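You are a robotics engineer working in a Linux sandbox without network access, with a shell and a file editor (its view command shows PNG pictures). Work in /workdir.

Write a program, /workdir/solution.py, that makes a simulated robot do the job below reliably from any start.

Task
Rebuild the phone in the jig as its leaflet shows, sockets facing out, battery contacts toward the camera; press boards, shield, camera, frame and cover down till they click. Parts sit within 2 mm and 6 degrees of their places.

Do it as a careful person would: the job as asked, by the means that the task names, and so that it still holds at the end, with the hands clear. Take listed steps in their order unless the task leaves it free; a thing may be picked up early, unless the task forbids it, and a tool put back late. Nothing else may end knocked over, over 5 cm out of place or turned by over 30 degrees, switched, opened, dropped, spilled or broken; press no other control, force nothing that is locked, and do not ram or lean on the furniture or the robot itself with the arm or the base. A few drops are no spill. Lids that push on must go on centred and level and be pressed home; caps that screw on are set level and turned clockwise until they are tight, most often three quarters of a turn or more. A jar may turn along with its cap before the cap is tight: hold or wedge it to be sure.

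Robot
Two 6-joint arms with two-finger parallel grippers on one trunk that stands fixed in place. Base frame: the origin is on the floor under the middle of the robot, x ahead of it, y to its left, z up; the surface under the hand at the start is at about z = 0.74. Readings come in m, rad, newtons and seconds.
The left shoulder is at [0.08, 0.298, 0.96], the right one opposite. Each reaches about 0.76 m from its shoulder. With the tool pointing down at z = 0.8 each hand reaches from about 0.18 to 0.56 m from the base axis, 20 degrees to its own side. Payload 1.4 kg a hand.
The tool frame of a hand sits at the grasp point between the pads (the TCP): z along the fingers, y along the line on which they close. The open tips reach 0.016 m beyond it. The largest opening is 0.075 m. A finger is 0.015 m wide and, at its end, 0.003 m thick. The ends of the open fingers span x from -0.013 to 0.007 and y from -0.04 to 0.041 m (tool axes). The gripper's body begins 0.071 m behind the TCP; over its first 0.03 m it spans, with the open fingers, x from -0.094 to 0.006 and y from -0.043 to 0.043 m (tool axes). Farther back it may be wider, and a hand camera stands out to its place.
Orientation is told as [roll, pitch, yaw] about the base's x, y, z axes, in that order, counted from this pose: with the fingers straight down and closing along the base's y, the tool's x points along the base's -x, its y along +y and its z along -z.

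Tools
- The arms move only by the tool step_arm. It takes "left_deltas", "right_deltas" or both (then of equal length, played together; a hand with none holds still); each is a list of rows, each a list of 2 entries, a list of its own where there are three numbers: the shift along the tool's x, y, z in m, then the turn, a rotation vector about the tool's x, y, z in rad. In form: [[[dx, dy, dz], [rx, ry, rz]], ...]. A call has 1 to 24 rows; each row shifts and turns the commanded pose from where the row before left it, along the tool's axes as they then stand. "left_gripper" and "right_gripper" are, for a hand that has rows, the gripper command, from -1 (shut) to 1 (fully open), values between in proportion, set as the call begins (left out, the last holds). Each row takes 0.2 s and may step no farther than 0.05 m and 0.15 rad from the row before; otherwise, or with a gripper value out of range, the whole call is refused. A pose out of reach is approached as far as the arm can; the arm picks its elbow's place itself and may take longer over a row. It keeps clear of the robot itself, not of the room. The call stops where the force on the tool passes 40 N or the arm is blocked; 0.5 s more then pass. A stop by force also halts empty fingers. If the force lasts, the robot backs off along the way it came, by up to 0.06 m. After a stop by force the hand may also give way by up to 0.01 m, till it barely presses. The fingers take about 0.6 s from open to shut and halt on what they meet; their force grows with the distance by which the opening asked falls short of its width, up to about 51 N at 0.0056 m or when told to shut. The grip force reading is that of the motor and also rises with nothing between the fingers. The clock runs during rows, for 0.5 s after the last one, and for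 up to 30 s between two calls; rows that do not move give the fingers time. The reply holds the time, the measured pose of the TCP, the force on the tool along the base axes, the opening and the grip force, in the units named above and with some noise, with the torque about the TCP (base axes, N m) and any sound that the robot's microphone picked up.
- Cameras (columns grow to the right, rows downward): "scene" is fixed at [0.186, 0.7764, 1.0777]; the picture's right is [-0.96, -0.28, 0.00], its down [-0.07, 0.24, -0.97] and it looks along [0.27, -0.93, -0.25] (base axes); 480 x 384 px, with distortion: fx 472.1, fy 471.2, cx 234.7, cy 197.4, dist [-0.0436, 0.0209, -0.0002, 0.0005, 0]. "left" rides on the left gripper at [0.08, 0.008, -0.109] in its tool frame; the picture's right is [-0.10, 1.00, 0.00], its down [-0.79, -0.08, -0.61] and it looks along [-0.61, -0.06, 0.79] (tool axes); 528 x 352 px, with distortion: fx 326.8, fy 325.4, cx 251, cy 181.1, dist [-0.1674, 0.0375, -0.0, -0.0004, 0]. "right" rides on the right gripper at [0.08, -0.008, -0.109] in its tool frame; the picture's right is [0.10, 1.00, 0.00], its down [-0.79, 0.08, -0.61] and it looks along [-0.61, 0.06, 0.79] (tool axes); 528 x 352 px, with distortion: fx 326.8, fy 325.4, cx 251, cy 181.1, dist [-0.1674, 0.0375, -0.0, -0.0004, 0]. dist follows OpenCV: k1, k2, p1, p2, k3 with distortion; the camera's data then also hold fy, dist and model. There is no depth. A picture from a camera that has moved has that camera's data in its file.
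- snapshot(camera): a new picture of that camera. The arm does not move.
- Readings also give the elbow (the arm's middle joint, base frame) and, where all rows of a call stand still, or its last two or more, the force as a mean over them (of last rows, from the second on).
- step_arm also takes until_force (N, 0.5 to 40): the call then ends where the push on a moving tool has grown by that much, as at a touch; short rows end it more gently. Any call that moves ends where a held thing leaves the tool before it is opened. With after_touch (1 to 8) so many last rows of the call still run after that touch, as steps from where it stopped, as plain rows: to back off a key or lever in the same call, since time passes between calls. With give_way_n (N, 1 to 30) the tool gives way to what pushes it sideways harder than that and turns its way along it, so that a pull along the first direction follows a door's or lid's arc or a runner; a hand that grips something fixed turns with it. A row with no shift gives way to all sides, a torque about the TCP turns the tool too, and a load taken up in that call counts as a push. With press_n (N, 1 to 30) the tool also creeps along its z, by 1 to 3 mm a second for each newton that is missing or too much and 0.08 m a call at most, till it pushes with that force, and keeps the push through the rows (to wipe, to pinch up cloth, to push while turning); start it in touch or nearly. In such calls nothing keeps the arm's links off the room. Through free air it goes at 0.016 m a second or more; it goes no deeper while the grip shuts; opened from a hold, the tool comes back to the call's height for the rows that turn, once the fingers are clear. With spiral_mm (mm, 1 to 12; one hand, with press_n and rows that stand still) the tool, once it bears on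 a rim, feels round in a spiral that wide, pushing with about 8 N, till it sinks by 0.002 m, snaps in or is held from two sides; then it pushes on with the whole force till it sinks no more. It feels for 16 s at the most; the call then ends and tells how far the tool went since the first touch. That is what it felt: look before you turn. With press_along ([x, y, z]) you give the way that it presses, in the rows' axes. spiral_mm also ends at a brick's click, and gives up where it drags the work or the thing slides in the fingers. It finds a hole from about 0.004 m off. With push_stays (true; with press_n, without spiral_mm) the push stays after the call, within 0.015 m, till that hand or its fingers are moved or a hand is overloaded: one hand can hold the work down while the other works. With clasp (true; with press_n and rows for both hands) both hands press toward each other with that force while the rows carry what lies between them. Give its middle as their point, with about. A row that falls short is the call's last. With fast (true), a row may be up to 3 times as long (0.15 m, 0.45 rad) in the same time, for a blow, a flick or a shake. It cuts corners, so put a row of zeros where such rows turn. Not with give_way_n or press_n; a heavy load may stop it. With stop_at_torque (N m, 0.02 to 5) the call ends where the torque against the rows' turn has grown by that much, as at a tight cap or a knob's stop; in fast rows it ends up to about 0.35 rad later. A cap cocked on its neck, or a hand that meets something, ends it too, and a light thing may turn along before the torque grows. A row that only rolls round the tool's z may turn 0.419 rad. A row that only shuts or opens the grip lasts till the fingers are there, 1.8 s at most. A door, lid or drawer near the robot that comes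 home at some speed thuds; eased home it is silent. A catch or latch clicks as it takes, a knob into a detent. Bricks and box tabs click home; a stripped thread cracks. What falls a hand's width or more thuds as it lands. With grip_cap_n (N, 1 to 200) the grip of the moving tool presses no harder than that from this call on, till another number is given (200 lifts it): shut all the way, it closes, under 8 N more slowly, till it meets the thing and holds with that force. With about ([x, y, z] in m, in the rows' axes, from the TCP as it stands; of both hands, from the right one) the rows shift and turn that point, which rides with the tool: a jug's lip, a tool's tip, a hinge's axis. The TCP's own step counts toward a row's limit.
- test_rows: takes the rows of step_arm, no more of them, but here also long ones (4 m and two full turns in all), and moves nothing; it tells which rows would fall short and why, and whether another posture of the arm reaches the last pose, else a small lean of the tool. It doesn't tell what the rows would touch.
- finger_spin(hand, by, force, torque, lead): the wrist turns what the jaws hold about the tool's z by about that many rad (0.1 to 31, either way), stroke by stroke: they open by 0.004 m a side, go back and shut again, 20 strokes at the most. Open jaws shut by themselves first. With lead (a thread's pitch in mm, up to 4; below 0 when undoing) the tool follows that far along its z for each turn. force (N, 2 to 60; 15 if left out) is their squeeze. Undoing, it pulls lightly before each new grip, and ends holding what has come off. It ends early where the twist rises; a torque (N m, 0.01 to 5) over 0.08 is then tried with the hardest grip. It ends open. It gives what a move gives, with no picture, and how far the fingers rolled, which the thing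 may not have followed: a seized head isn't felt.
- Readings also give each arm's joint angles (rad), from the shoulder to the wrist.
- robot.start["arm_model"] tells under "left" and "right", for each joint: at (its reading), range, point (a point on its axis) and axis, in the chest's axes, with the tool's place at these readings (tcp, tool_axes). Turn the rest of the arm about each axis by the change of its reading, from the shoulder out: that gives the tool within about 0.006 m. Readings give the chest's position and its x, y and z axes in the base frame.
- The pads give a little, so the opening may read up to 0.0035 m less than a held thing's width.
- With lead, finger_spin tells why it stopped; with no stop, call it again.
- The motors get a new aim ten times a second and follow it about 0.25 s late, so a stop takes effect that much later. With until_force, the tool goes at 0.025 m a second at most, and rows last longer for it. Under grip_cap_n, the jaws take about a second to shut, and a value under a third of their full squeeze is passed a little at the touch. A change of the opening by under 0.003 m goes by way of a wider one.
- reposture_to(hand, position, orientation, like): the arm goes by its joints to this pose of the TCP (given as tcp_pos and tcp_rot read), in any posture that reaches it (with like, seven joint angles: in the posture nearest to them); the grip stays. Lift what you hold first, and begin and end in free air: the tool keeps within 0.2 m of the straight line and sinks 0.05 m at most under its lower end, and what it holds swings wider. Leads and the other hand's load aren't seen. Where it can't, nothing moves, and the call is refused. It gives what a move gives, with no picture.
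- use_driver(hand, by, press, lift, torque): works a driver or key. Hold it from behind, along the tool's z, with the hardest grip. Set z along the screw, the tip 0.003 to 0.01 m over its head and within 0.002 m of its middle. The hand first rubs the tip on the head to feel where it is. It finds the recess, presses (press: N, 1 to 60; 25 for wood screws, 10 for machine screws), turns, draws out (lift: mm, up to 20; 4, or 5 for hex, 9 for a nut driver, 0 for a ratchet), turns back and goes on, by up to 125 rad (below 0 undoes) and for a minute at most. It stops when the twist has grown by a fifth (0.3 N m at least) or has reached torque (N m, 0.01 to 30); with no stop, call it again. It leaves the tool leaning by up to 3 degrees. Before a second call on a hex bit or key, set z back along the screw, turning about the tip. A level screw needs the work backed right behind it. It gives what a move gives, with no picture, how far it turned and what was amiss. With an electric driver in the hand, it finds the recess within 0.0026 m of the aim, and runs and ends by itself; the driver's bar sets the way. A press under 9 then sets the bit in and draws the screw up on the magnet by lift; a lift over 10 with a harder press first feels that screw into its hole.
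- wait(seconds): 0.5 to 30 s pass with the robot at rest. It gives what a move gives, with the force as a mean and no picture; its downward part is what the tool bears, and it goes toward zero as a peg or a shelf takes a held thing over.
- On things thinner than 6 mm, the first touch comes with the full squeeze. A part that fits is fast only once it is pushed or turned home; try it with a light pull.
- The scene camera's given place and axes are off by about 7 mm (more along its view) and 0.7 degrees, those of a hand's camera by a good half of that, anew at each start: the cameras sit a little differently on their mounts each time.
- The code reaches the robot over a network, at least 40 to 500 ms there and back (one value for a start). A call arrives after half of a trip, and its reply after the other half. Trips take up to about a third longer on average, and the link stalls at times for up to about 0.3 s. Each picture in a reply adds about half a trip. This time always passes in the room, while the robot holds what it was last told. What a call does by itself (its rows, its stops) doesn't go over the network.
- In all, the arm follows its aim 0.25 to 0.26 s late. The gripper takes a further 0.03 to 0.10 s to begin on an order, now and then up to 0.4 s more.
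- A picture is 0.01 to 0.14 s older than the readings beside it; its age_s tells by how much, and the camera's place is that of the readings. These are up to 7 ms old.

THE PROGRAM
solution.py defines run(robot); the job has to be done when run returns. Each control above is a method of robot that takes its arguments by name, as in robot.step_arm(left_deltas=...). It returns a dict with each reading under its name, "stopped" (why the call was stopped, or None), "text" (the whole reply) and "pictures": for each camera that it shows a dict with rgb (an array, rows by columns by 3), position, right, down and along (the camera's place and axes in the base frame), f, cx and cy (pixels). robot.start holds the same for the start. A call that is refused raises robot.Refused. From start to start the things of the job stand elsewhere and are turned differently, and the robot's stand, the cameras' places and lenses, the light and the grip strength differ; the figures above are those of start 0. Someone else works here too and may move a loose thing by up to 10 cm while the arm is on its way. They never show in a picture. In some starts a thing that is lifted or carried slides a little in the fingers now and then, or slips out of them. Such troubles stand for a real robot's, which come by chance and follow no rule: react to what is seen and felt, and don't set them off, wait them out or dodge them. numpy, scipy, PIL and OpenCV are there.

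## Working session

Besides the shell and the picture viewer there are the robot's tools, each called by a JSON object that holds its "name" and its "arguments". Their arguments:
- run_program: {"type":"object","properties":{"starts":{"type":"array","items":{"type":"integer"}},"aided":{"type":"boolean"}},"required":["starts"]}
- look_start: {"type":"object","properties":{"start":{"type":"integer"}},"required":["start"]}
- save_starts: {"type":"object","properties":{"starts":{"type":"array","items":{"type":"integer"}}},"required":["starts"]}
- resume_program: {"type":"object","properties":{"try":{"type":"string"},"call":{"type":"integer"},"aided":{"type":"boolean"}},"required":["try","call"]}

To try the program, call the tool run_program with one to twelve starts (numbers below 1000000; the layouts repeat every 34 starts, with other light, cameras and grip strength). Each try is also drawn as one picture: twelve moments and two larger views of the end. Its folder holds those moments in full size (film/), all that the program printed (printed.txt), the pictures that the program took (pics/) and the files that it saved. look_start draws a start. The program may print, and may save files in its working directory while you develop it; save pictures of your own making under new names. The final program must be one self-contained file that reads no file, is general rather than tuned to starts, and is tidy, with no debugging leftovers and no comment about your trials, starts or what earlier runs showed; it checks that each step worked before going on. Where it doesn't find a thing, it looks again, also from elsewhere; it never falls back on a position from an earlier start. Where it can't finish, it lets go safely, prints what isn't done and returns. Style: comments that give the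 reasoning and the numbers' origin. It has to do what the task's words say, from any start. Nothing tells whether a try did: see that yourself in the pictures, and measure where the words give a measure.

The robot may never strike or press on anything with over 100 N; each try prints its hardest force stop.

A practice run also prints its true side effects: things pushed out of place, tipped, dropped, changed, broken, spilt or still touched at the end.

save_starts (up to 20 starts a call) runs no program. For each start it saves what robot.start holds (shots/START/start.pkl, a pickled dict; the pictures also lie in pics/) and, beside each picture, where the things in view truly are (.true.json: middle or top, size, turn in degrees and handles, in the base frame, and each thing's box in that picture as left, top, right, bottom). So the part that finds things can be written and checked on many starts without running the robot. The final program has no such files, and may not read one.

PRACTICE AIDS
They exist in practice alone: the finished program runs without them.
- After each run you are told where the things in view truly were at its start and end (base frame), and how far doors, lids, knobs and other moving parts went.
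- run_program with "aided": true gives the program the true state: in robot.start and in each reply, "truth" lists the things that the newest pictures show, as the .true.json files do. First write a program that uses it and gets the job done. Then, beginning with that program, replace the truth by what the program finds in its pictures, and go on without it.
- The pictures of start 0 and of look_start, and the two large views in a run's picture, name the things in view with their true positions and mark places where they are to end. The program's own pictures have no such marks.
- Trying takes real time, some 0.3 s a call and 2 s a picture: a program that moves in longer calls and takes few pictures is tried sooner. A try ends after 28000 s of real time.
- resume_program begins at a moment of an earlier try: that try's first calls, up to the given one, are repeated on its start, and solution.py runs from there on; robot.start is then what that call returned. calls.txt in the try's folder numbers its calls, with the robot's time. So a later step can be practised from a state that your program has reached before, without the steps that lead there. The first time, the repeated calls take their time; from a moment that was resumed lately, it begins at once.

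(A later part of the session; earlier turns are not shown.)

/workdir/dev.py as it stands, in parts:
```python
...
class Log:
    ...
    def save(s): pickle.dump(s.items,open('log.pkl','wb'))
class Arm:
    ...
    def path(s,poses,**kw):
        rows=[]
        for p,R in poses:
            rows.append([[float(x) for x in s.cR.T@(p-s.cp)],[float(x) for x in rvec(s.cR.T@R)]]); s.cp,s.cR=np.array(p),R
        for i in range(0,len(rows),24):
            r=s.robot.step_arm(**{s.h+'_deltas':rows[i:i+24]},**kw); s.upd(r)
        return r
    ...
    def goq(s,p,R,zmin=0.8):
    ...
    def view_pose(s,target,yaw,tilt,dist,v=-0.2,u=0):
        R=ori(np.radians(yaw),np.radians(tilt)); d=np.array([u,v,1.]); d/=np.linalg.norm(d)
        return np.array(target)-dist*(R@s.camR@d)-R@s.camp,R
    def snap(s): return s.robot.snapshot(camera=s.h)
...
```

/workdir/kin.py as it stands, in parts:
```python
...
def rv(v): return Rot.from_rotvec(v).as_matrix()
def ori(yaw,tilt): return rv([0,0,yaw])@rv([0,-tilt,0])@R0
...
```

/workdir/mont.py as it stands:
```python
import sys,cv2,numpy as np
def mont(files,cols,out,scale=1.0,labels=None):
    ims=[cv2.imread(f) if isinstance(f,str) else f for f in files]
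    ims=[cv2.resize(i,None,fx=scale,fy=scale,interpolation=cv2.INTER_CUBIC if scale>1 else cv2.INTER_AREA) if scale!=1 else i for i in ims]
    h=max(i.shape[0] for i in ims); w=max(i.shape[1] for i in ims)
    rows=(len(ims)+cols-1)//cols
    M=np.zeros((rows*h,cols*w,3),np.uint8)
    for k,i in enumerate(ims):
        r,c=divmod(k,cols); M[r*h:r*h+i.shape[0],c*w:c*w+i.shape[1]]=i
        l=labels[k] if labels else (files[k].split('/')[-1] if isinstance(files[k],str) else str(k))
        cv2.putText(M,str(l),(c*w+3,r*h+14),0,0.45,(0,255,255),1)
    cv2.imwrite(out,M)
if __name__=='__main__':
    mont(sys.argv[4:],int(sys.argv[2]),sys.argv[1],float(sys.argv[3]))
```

```bash
cd /workdir; head -45 runs/005_start0/printed.txt | cut -c1-150; ls runs/005_start0 runs/005_start0/pics | tr '\n' ' '; python3 -c "
from mont import *
import glob
f=sorted(glob.glob('runs/005_start0/pics/*_left.png'))[1:]
ims=[cv2.rotate(cv2.imread(x),cv2.ROTATE_180)[100:,90:440] for x in f]
mont(ims[:6],3,'v/a.png',1.9);mont(ims[6:],3,'v/b.png',1.9)
"
```

```text
goq right [ 0.25 -0.4   0.95] err [ 1.2 -0.3  0.5] [-0.23  0.57  0.  ] None [4.5, -1.2, 2.3] 1.0 []
goq left [0.5  0.1  0.86] err [-2.3  2.6  2.4] [-0.25  0.34 -0.14] None [-1.7, 1.5, 0.5] 3.5 []
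go left [0.5  0.1  0.86] err [-2.4  2.2  2.5] [-0.25  0.34 -0.25] None [-2.6, 2.0, 0.1] 4.4 []
go left [0.5  0.1  0.86] err [-2.3  2.2  2.5] [-0.25  0.34 -0.25] None [-2.0, 2.0, -0.3] 5.3 []
go left [0.5  0.1  0.86] err [-2.3  2.2  2.5] [-0.25  0.34 -0.25] None [-2.1, 2.1, 0.8] 6.2 []
go left [0.501 0.1   0.86 ] err [-3.   2.2  1.9] [-0.25  0.34 -0.25] None [-3.0, 2.2, -0.1] 7.0 []
go left [0.502 0.1   0.86 ] err [-2.6  1.4  2.3] [-0.35  0.23 -0.19] None [-4.1, 2.5, -0.4] 7.9 []
go left [0.503 0.1   0.86 ] err [-1.9  0.8  2.8] [-0.35  0.06 -0.19] None [-3.3, 2.3, 0.1] 8.8 []
go left [0.504 0.1   0.86 ] err [-1.8  0.7  2.4] [-0.45  0.06 -0.13] None [-4.2, 2.2, -0.9] 9.7 []
go left [0.505 0.1   0.86 ] err [-0.4 -0.   3.6] [-0.5  -0.23 -0.05] None [-3.4, 2.3, -0.4] 10.5 []
go left [0.504 0.1   0.86 ] err [ 0.2 -1.   3.9] [-0.5  -0.23 -0.16] None [0.3, 0.1, -0.5] 11.4 []
go left [0.503 0.1   0.86 ] err [ 1.2 -1.1  3.8] [-0.5  -0.23 -0.16] None [-1.0, 0.7, 0.0] 12.3 []
go left [0.502 0.1   0.86 ] err [ 2.1 -1.2  3.9] [-0.5  -0.23 -0.16] None [0.0, -0.2, 0.4] 13.2 []
go left [0.501 0.1   0.86 ] err [ 2.4 -0.9  2.8] [-0.5  -0.17 -0.28] None [1.6, -0.5, 0.2] 14.1 []
go left [0.5  0.1  0.86] err [ 0.7  0.3 -0. ] [-0.25  0.34 -0.25] None [1.5, 0.0, -0.1] 14.9 []
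go left [0.499 0.1   0.86 ] err [ 1.3  0.2 -0.4] [-0.25  0.46 -0.25] None [2.6, -1.3, 0.1] 15.8 []
go left [0.498 0.1   0.86 ] err [ 1.2  0.8 -1.3] [-0.2   0.52 -0.22] None [5.5, -1.1, 0.2] 16.7 []
go left [0.497 0.1   0.86 ] err [ 0.1  0.6 -3.6] [ 0.    0.97 -0.23] None [2.8, -1.3, -0.2] 17.6 []
go left [0.497 0.101 0.86 ] err [ 0.3 -0.1 -3.7] [-0.1   0.86 -0.23] None [3.0, -0.7, -0.2] 18.4 []
go left [0.497 0.102 0.86 ] err [-1.4 -0.1 -5.9] [ 0.1   1.03 -0.12] None [3.2, -1.5, 0.2] 19.3 []
go left [0.497 0.103 0.86 ] err [-1.2 -0.7 -6. ] [ 0.1   1.03 -0.12] None [2.8, -1.5, -0.3] 20.2 []
go left [0.497 0.104 0.86 ] err [-1.3 -0.9 -6. ] [ 0.1   1.03 -0.06] None [3.3, -1.0, -0.5] 21.1 []
go left [0.497 0.105 0.86 ] err [-1.6 -1.2 -6.7] [ 0.1   1.15 -0.06] None [3.0, -2.0, -0.6] 21.9 []
go left [0.497 0.104 0.86 ] err [-2.2 -0.3 -6.3] [ 0.1   1.15 -0.06] None [1.8, -0.5, -0.9] 22.8 []
go left [0.497 0.103 0.86 ] err [-2.3  0.3 -6.2] [ 0.1   1.15 -0.06] None [2.0, -1.5, 0.1] 23.7 []
go left [0.497 0.102 0.86 ] err [-2.2  1.4 -6. ] [ 0.1   1.03 -0.  ] None [-0.3, -0.6, -2.8] 24.6 []
go left [0.497 0.101 0.86 ] err [-2.7  1.4 -6.3] [ 0.1   1.03 -0.12] None [1.0, -0.2, -0.2] 25.6 []
go left [0.497 0.1   0.86 ] err [-2.8  1.9 -6.3] [ 0.1   1.03 -0.12] None [-0.1, 0.4, -1.1] 26.5 []
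go left [0.497 0.099 0.86 ] err [-3.3  1.8 -6.4] [ 0.1   1.03 -0.12] None [-1.2, 0.7, -1.2] 27.4 []
go left [0.497 0.098 0.86 ] err [-3.3  2.6 -6.3] [ 0.    1.03 -0.17] None [-1.9, 1.4, -0.8] 28.2 []
go left [0.497 0.097 0.86 ] err [-2.2  1.6 -4.4] [-0.1   0.75 -0.17] None [-3.8, 1.9, -1.5] 29.1 []
go left [0.497 0.097 0.861] err [-2.1  1.5 -5.1] [-0.1   0.75 -0.17] None [-1.3, 1.3, -1.5] 30.0 []
go left [0.497 0.097 0.862] err [-1.9  1.3 -5.3] [-0.1   0.75 -0.17] None [-1.2, 0.3, -2.8] 30.9 []
go left [0.497 0.097 0.863] err [-1.5  1.1 -5.2] [-0.2   0.63 -0.22] None [-1.4, 0.6, 0.2] 31.8 []
go left [0.497 0.097 0.864] err [-1.7  1.2 -6. ] [-0.1   0.75 -0.17] None [-0.4, 0.3, -0.6] 32.6 []
go left [0.497 0.097 0.865] err [-1.9  1.6 -6.7] [-0.1   0.86 -0.23] None [-0.4, 1.5, -0.4] 33.5 []
go left [0.497 0.097 0.864] err [-1.9  1.6 -5.6] [-0.1   0.75 -0.17] None [1.4, -1.2, -1.0] 34.4 []
go left [0.497 0.097 0.863] err [-2.   1.2 -4.8] [-0.1   0.86 -0.23] None [-1.4, 1.4, 0.0] 35.3 []
go left [0.497 0.097 0.862] err [-1.9  1.  -3.7] [-0.1   0.75 -0.23] None [0.8, 1.0, 0.1] 36.1 []
go left [0.497 0.097 0.861] err [-1.8  1.  -2.7] [-0.1   0.75 -0.23] None [0.9, 0.4, -0.4] 37.0 []
go left [0.497 0.097 0.86 ] err [-1.5  1.  -1.7] [-0.1   0.75 -0.17] None [0.0, 0.1, -0.4] 37.9 []
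go left [0.497 0.097 0.859] err [-1.1  0.3 -0.5] [-0.2   0.52 -0.17] None [0.0, -0.6, -0.9] 38.8 []
go left [0.497 0.097 0.858] err [-0.3  0.4  0.5] [-0.25  0.46 -0.19] None [1.6, 0.7, 0.7] 39.6 []
go left [0.497 0.097 0.857] err [0.  0.3 1.5] [-0.25  0.34 -0.14] None [0.5, -0.5, 1.6] 40.5 []
low [0.59259965 0.04438138 0.79528908]
runs/005_start0: calls.txt film film.png log.pkl pics printed.txt solution.py  runs/005_start0/pics: 000_left.json 000_left.png 000_right.json 000_right.png 000_scene.json 000_scene.png 053_left.json 053_left.png 056_left.json 056_left.png 059_left.json 059_left.png 062_left.json 062_left.png 064_left.json 064_left.png 066_left.json 066_left.png 068_left.json 068_left.png 071_left.json 071_left.png 073_left.json 073_left.png 076_left.json 076_left.png 078_left.json 078_left.png 082_left.json 082_left.png 084_left.json 084_left.png 
```

View /workdir/v/a.png

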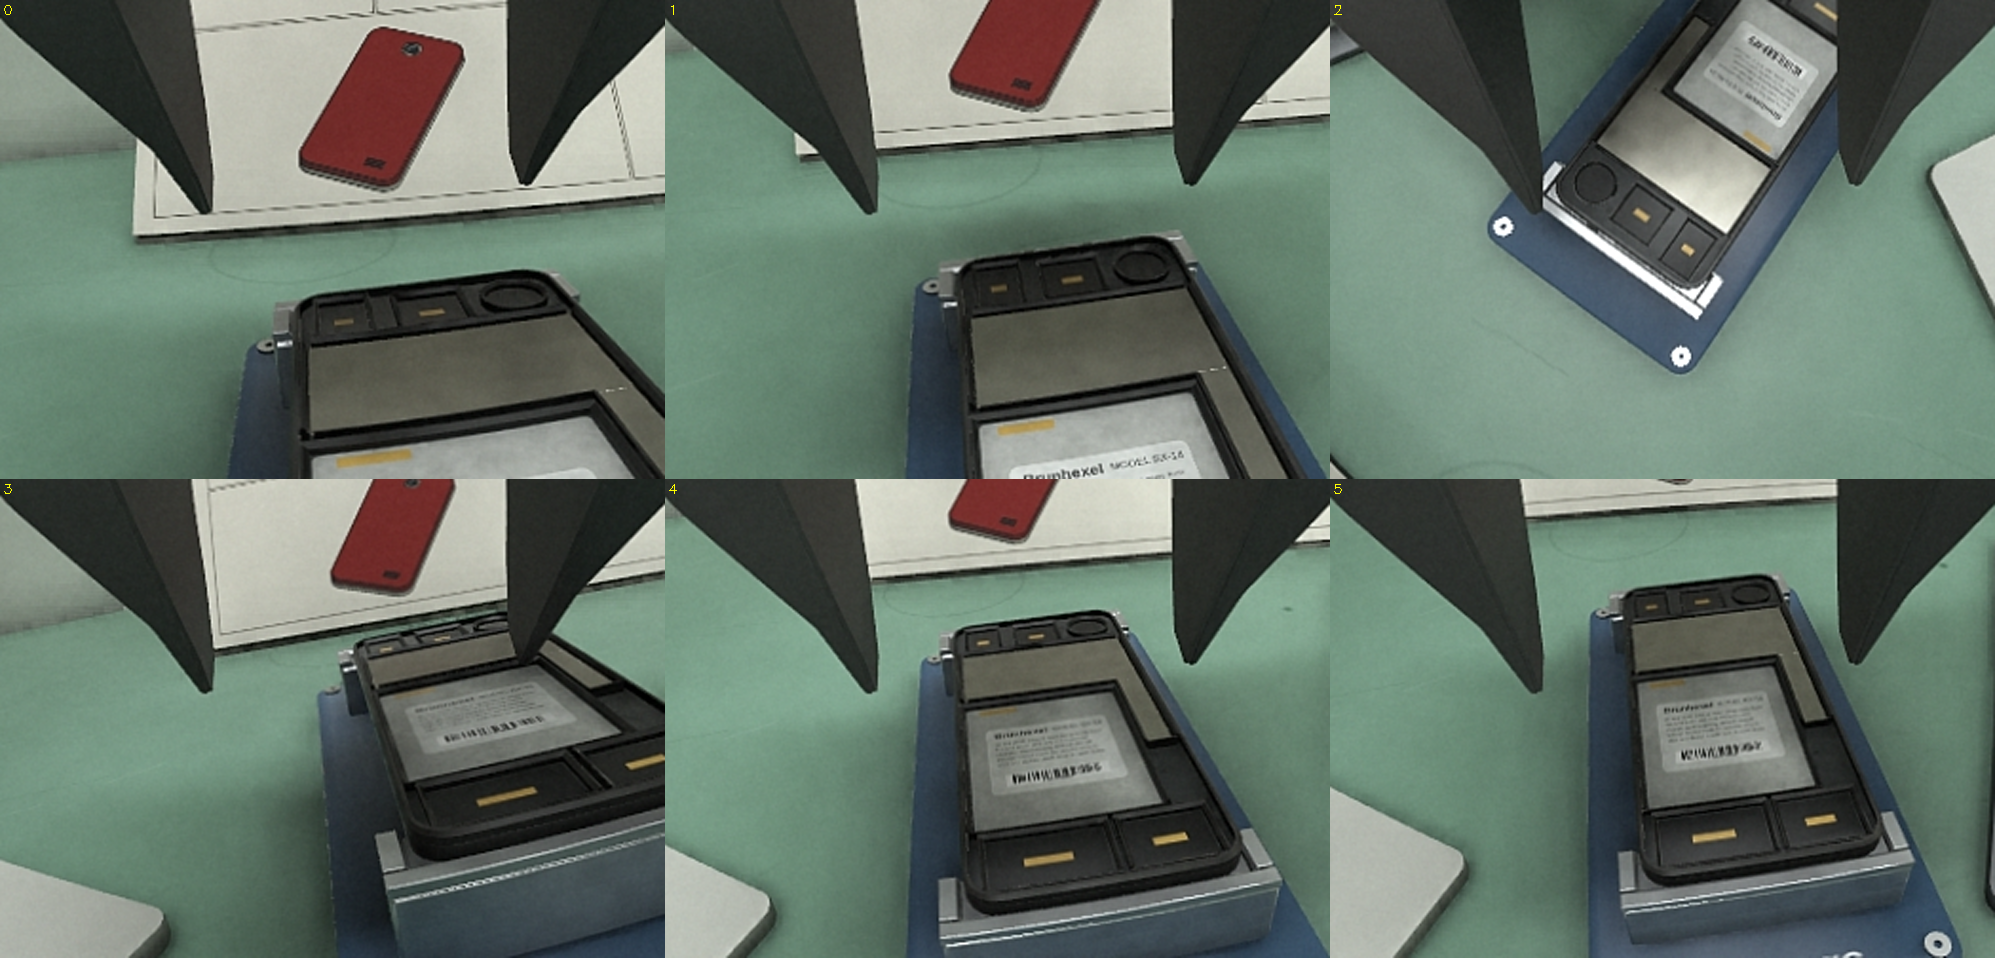

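View /workdir/v/b.png

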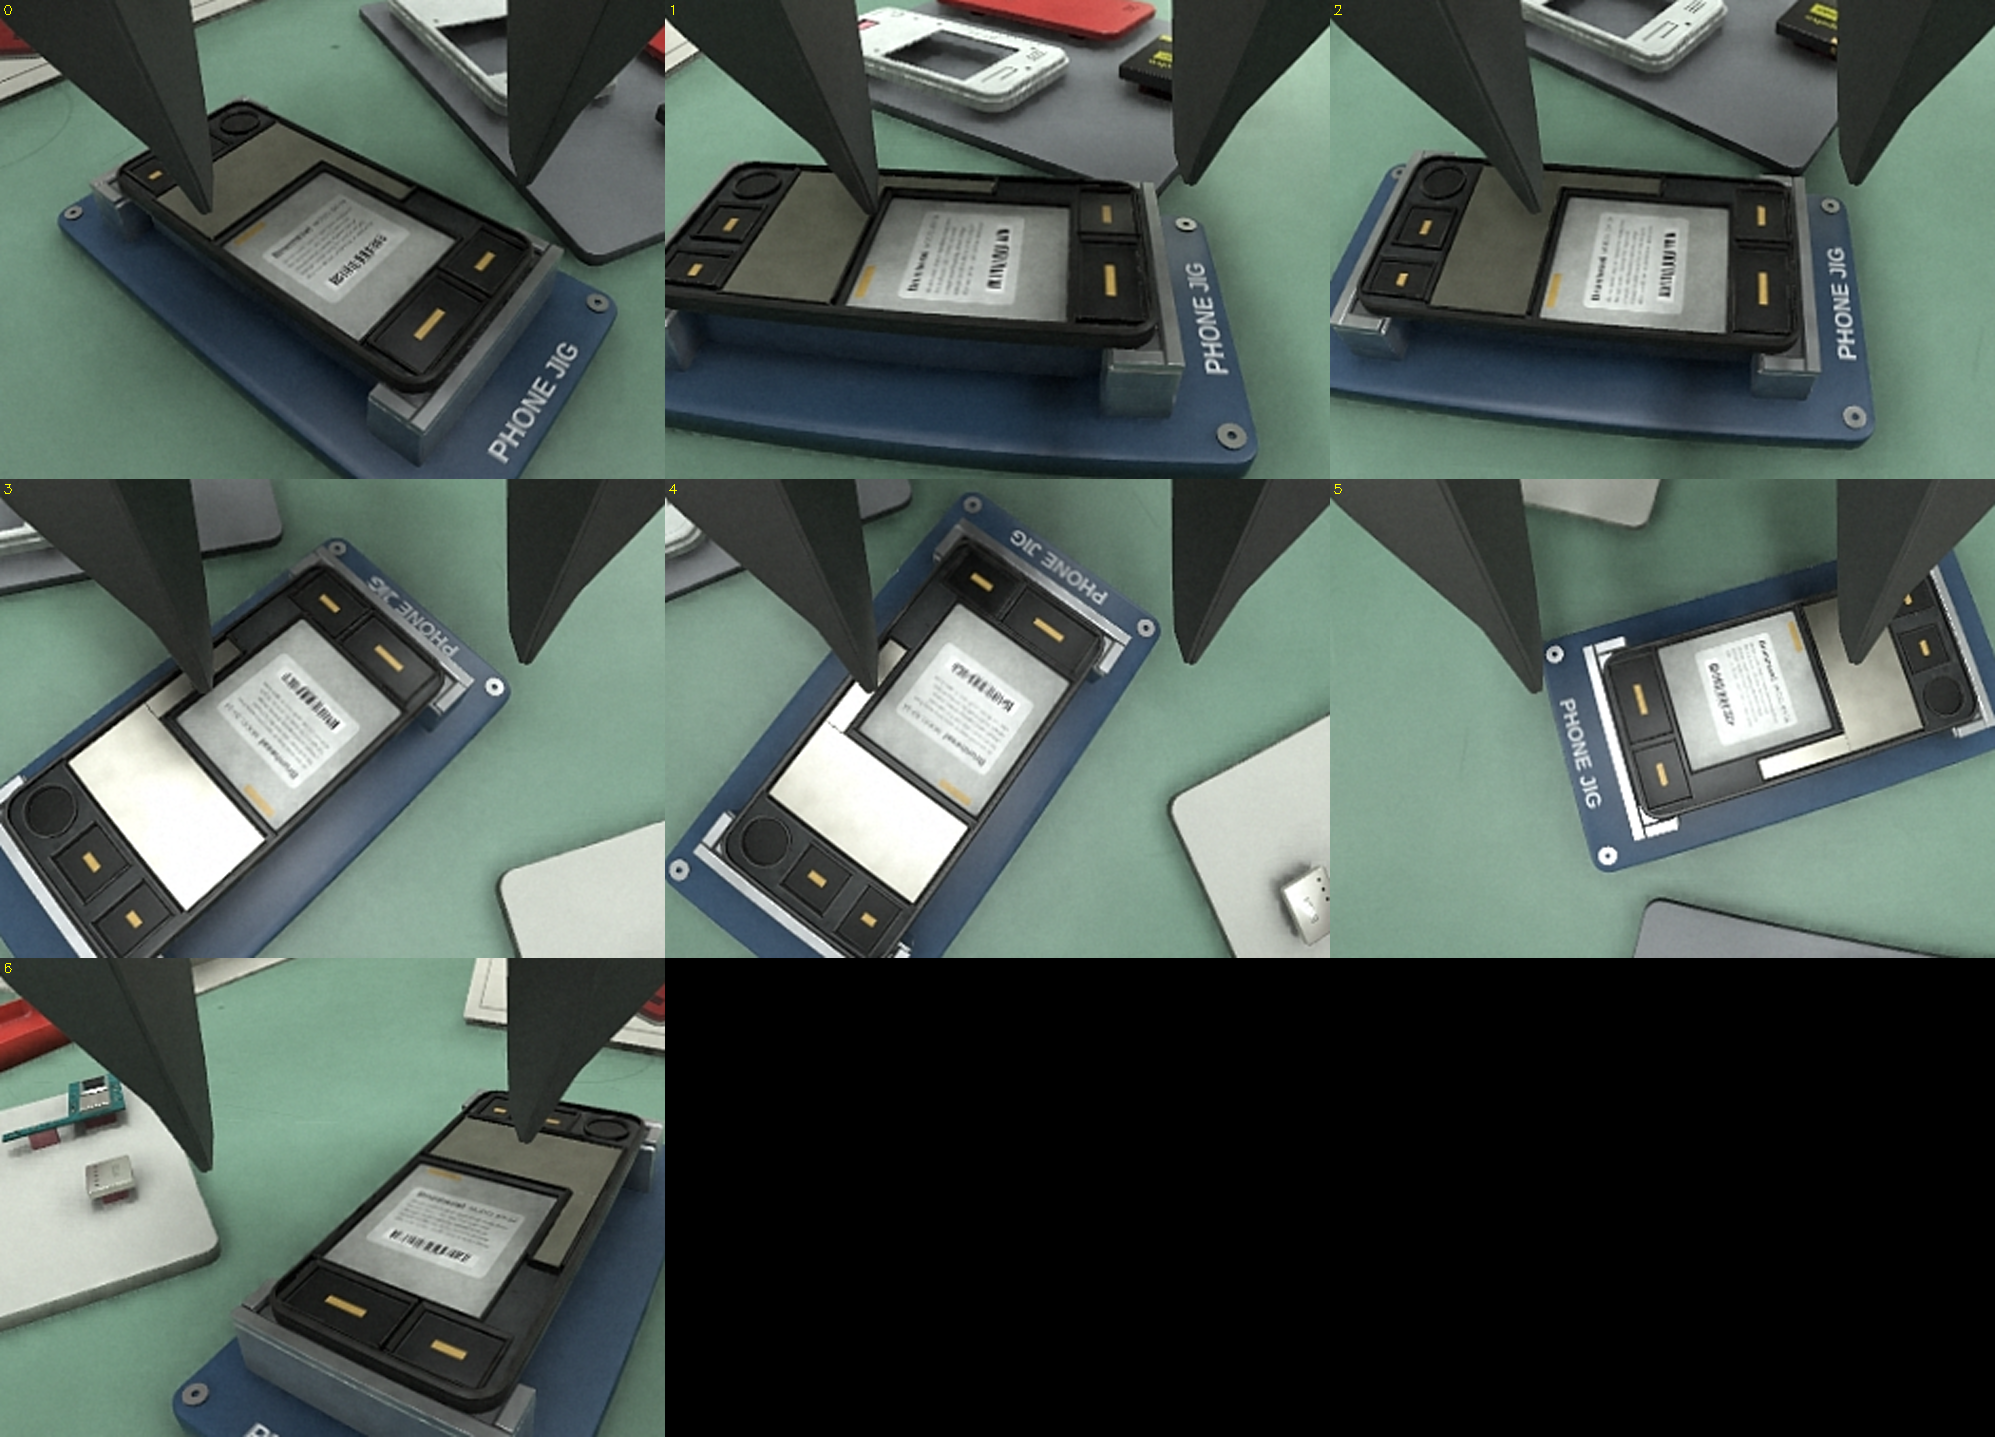

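```bash
cd /workdir; cat > solution.py <<'E'
import sys; sys.path.insert(0,'/workdir')
from dev import *
def run(robot):
    robot=Log(robot)
    L=Arm(robot,'left');Rr=Arm(robot,'right')
    T={t['name']:t for t in robot.start['truth']}
    Rr.goq([0.2,-0.45,0.95],ori(0,0))
    for y in [0.1,0.03,-0.04,-0.1]:
      for z,x in [(0.96,0.82),(0.88,0.78)]:
        p,R=L.view_pose([x,y,z],-25,70,0.24,-0.05)
        if L.goq(p,R,0.83) is not None: L.snap()
    L.goq([0.42,0.2,0.9],ori(0,0.3))
    c=np.array(T['white parts board']['centre'])+[0,0,0.008]
    a=np.radians(T['white parts board']['yaw']+90)
    for off in [(0.03,0.03),(0.03,-0.04),(-0.035,0.03),(-0.035,-0.03)]:
      tg=c+rv([0,0,a])@np.array([off[0],off[1],0])
      for yaw,tilt,dist,v in [(0,40,0.10,-0.35),(0,5,0.14,-0.3),(-60,20,0.125,-0.3),(90,-10,0.16,-0.3),(90,35,0.1,-0.35)]:
        p,R=L.view_pose(tg,yaw+np.degrees(a),tilt,dist,v)
        if p[2]<0.79: print('low',p); p[2]=0.79
        if L.goq(p,R,0.82) is not None: L.snap()
    L.goq([0.3,0.2,0.9],ori(0,0.3))
    c=np.array(T['grey parts board']['centre'])
    robot.save()
E
```

```text
(no output)
```

{"name": "run_program", "arguments": {"starts": [0], "aided": true}}

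```text
start 0: the program ran to its end; ended at 82 s after 57 calls; force stops 0; side effects: none; picture: runs/006_start0/film.png
truly, at the start (base frame, m): blue earphone socket middle [0.48, 0.293, 0.756], turned -121.0 degrees; round gold buzzer motor middle [0.431, 0.211, 0.756], turned -121.0 degrees; black ringer speaker middle [0.4, 0.25, 0.756], turned -121.0 degrees; slim black battery middle [0.437, -0.091, 0.757], turned -30.0 degrees; teal logic board middle [0.521, 0.257, 0.756], turned -121.0 degrees; silver shield cover middle [0.494, 0.18, 0.753], turned -121.0 degrees; square camera module middle [0.455, 0.252, 0.758], turned -121.0 degrees; green port board middle [0.433, 0.305, 0.756], turned -121.0 degrees; white middle frame middle [0.549, -0.102, 0.755], turned -120.0 degrees; red back cover middle [0.502, -0.181, 0.755], turned -120.0 degrees; white parts board middle [0.463, 0.238, 0.747], turned -121.0 degrees; cracked display middle [0.453, 0.453, 0.756], turned -90.0 degrees; black spares board middle [0.453, 0.453, 0.747], turned -90.0 degrees; grey parts board middle [0.503, -0.129, 0.749], turned -120.0 degrees; stripped grey chassis middle [0.523, 0.048, 0.767], turned -90.0 degrees; red scrap tray middle [0.578, 0.438, 0.75], turned -90.0 degrees
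truly, at the end (base frame, m): blue earphone socket middle [0.48, 0.293, 0.756], turned -121.0 degrees; round gold buzzer motor middle [0.431, 0.211, 0.756], turned -121.0 degrees; black ringer speaker middle [0.4, 0.25, 0.756], turned -121.0 degrees; slim black battery middle [0.437, -0.091, 0.757], turned -30.0 degrees; teal logic board middle [0.52, 0.253, 0.756], turned -114.0 degrees; silver shield cover middle [0.494, 0.18, 0.753], turned -121.0 degrees; square camera module middle [0.455, 0.252, 0.758], turned -121.0 degrees; green port board middle [0.433, 0.305, 0.756], turned -121.0 degrees; white middle frame middle [0.549, -0.102, 0.755], turned -120.0 degrees; red back cover middle [0.502, -0.181, 0.755], turned -120.0 degrees; white parts board middle [0.463, 0.238, 0.747], turned -121.0 degrees; stripped grey chassis middle [0.523, 0.048, 0.767], turned -90.0 degrees; cracked display middle [0.453, 0.453, 0.756], turned -90.0 degrees; black spares board middle [0.453, 0.453, 0.747], turned -90.0 degrees; red scrap tray middle [0.578, 0.438, 0.75], turned -90.0 degrees; grey parts board middle [0.503, -0.129, 0.749], turned -120.0 degrees
1.8, -0.4] 21.8 []
low [0.50100992 0.21861269 0.7741953 ]
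goq left [0.501  0.2186 0.79  ] err [-2.8 -0.4 -6.2] [0.59 0.91 0.49] None [4.9, -0.1, -1.7] 24.5 []
goq left [0.5202 0.2722 0.7911] err [ 1.  -1.8  4.3] [-0.44 -0.79 -0.63] None [-2.1, -0.6, 0.0] 29.6 []
low [0.53174149 0.2865207  0.77086957]
goq left [0.5317 0.2865 0.79  ] err [-2.8  0.3 -6.1] [-0.43  1.26 -0.09] None [6.1, -0.4, -2.2] 32.0 []
low [0.50503147 0.1614913  0.77490505]
goq left [0.505  0.1615 0.79  ] err [-1.1  3.1 -5.5] [0.39 0.84 0.85] None [2.9, -0.7, -1.8] 35.5 []
low [0.49028134 0.17248578 0.77934812]
goq left [0.4903 0.1725 0.79  ] err [0.5 0.1 3.6] [-0.78 -0.32  0.76] None [-6.2, 2.1, 0.4] 37.5 []
low [0.46495726 0.15861098 0.7741953 ]
goq left [0.465  0.1586 0.79  ] err [-1.5  1.9 -5.2] [1.05 1.02 0.51] None [4.5, -1.3, -0.8] 40.2 []
goq left [0.4841 0.2122 0.7911] err [-0.6 -2.   5.3] [-0.54 -0.73 -0.34] None [-5.8, 0.6, 0.7] 45.2 []
low [0.49568883 0.22651899 0.77086957]
goq left [0.4957 0.2265 0.79  ] err [-2.3  1.1 -5.2] [-0.26  1.54  0.14] None [5.2, -2.8, -2.1] 47.4 []
low [0.48536826 0.25497049 0.77490505]
goq left [0.4854 0.255  0.79  ] err [-2.  -0.9 -4.9] [0.37 1.06 0.62] None [4.6, -1.3, -2.7] 51.3 []
low [0.47061813 0.26596496 0.77934812]
goq left [0.4706 0.266  0.79  ] err [-0.8 -0.1  3.4] [-0.4  -0.34  0.5 ] None [-5.3, 1.3, 0.7] 53.3 []
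low [0.44529405 0.25209017 0.7741953 ]
goq left [0.4453 0.2521 0.79  ] err [-2.7 -0.1 -4.1] [0.59 0.86 0.51] None [5.1, -0.5, -1.4] 56.0 []
goq left [0.4645 0.3057 0.7911] err [ 0.2 -2.5  3.9] [-0.64 -0.67 -0.74] None [-6.8, -1.8, 1.2] 61.0 []
low [0.47602562 0.31999818 0.77086957]
goq left [0.476 0.32  0.79 ] err [-1.8  0.  -5.7] [-0.29  1.06 -0.21] None [-1.1, 0.2, -0.5] 63.3 []
low [0.45446597 0.20354045 0.77490505]
goq left [0.4545 0.2035 0.79  ] err [-1.4  2.5 -4. ] [0.29 1.1  1.12] None [0.9, 0.4, -0.7] 66.9 []
low [0.43971584 0.21453493 0.77934812]
goq left [0.4397 0.2145 0.79  ] err [-1.1  0.2  4. ] [-0.86 -0.34  0.64] None [-2.5, 1.7, -0.4] 69.0 []
low [0.41439176 0.20066013 0.7741953 ]
goq left [0.4144 0.2007 0.79  ] err [-2.   1.1 -3.2] [0.81 0.75 0.43] None [2.6, -1.7, -0.9] 71.7 []
goq left [0.4336 0.2542 0.7911] err [-1.3 -2.9  3.6] [-0.64 -0.67 -0.63] None [-2.9, -0.1, 0.7] 76.7 []
low [0.44512333 0.26856814 0.77086957]
goq left [0.4451 0.2686 0.79  ] err [-3.1 -0.8 -3.3] [-0.31  1.35 -0.22] None [2.1, -1.2, -0.8] 78.8 []
goq left [0.3 0.2 0.9] err [ 3.6 -0.3  0.7] [ 0.28 -0.23  1.  ] None [1.9, -0.9, 0.3] 81.6 []
```

```bash
cd /workdir; head -12 runs/006_start0/printed.txt | cut -c1-150; python3 -c "
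from mont import *
import glob
f=sorted(glob.glob('runs/006_start0/pics/*_left.png'))[1:]
print(len(f))
ims=[cv2.rotate(cv2.imread(x),cv2.ROTATE_180)[0:,90:440] for x in f]
n=len(f)-20
mont(ims[:n],3,'v/a.png',1.9)
"
```

```text
goq right [ 0.2  -0.45  0.95] err [-0.5  0.   0.7] [-0.11  0.8  -0.34] None [3.4, -1.8, 2.2] 1.4 []
goq left [0.7297 0.1491 0.9364] err [-0.8  4.2  5.5] [-0.17  0.06  0.91] None [1.5, 0.2, 0.4] 5.2 []
goq left [0.6897 0.1491 0.8564] err [ -0.9   1.8 -12.5] [0.07 1.27 0.28] None [5.9, -1.3, -2.4] 6.8 []
goq left [0.7297 0.0791 0.9364] err [-0.9  1.1  3.3] [ 0.18 -0.61 -0.34] None [-8.9, 3.4, -0.6] 8.3 []
goq left [0.6897 0.0791 0.8564] err [ -1.4   1.3 -15.2] [ 0.74  1.09 -0.36] None [5.6, -1.6, -1.9] 9.9 []
goq left [0.7297 0.0091 0.9364] err [-0.1  1.2 11. ] [-0.13 -1.36 -0.23] None [-8.3, 3.3, -1.3] 11.7 []
goq left [0.6897 0.0091 0.8564] err [ 2.   0.8 -3. ] [ 0.33 -0.18 -0.28] None [8.4, -4.5, -1.1] 13.2 []
unreachable [ 0.72971371 -0.05092495  0.9363711 ] 0.017463712508028882 [0.4931831  1.24998732 0.52149242 0.13524086 1.62355717 0.01894956]
goq left [ 0.6897 -0.0509  0.8564] err [0.9 0.9 9.7] [-0.2  -1.13 -0.21] None [-8.2, 4.6, 0.8] 14.6 []
goq left [0.42 0.2  0.9 ] err [ 3.2 -2.8 -2.4] [ 0.    0.17 -0.8 ] None [2.8, -1.1, -0.2] 17.9 []
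low [0.54108413 0.22149301 0.77490505]
goq left [0.5411 0.2215 0.79  ] err [ 2.3 -0.2  6.3] [ 0.05 -0.35  0.59] None [-2.4, 0.3, 1.8] 19.8 []
27
```

View /workdir/v/a.png

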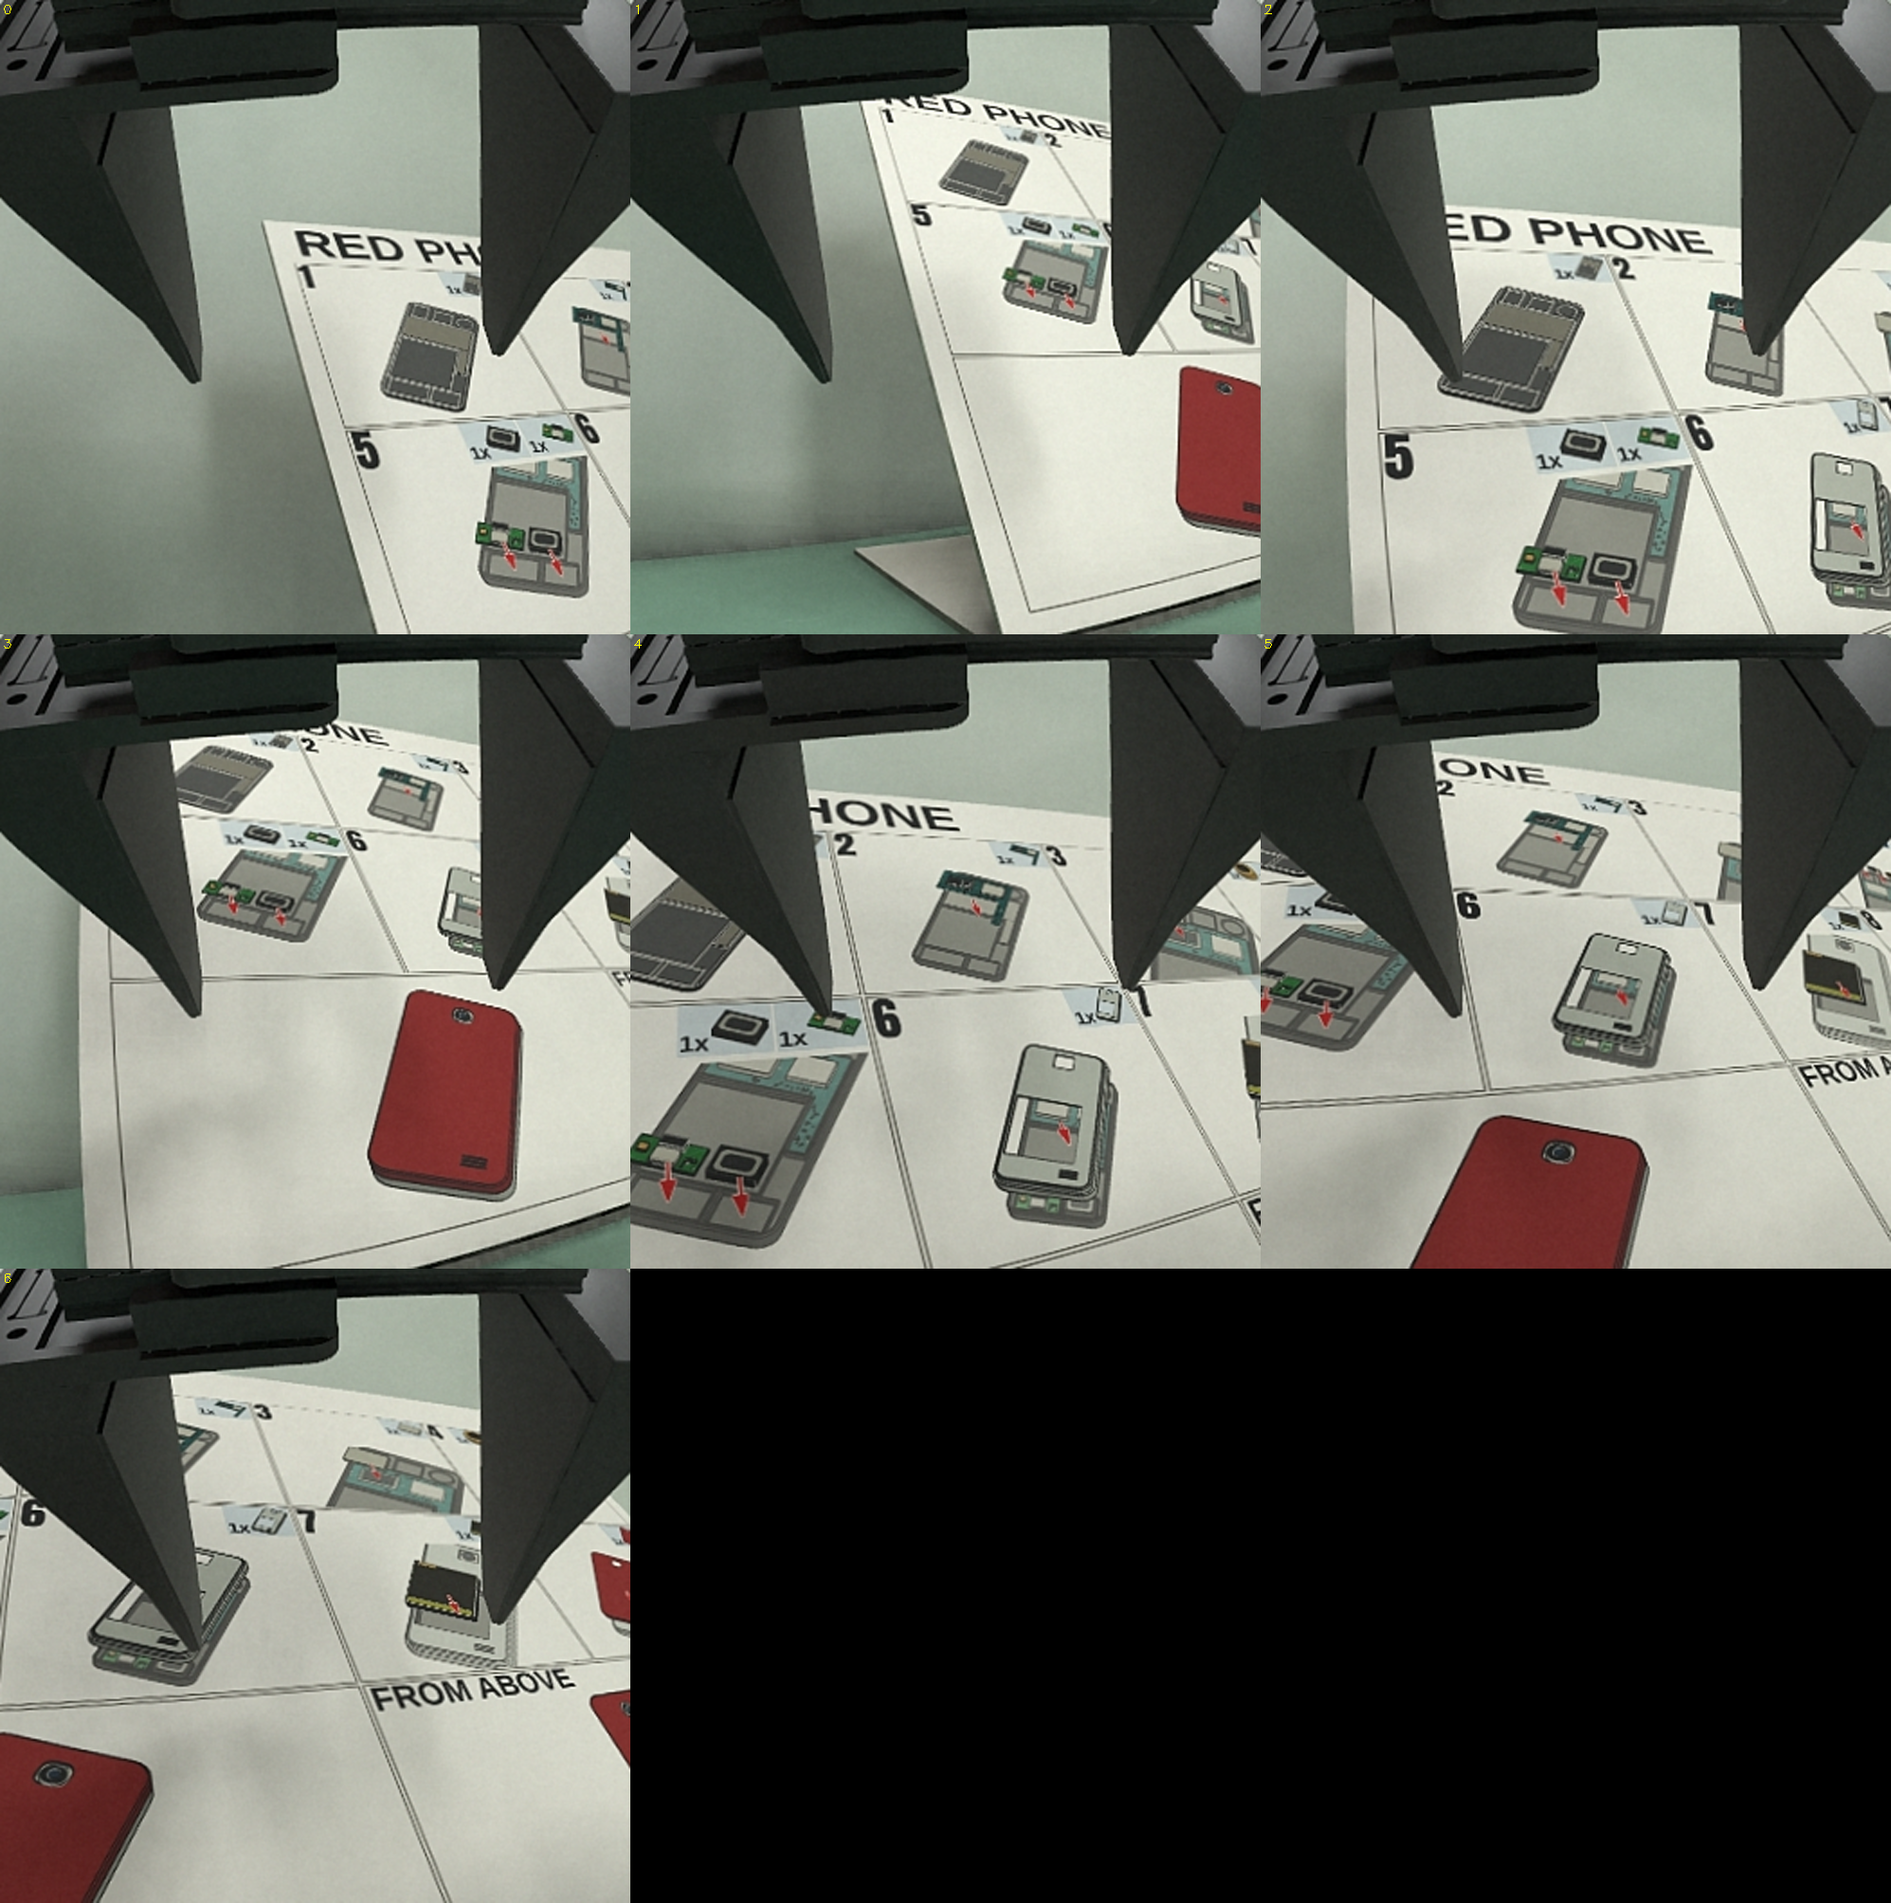

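```bash
cd /workdir; python3 -c "
from mont import *
import glob
f=sorted(glob.glob('runs/006_start0/pics/*_left.png'))[8:]
ims=[cv2.rotate(cv2.imread(x),cv2.ROTATE_180)[120:,110:440] for x in f]
mont([ims[i] for i in [0,1,2,3,4,5,7,9,10]],3,'v/a.png',2,[0,1,2,3,4,5,7,9,10])
mont([ims[i] for i in [11,12,13,14,15,16,17,18,19]],3,'v/b.png',2,[11,12,13,14,15,16,17,18,19])
"
```

```text
(no output)
```

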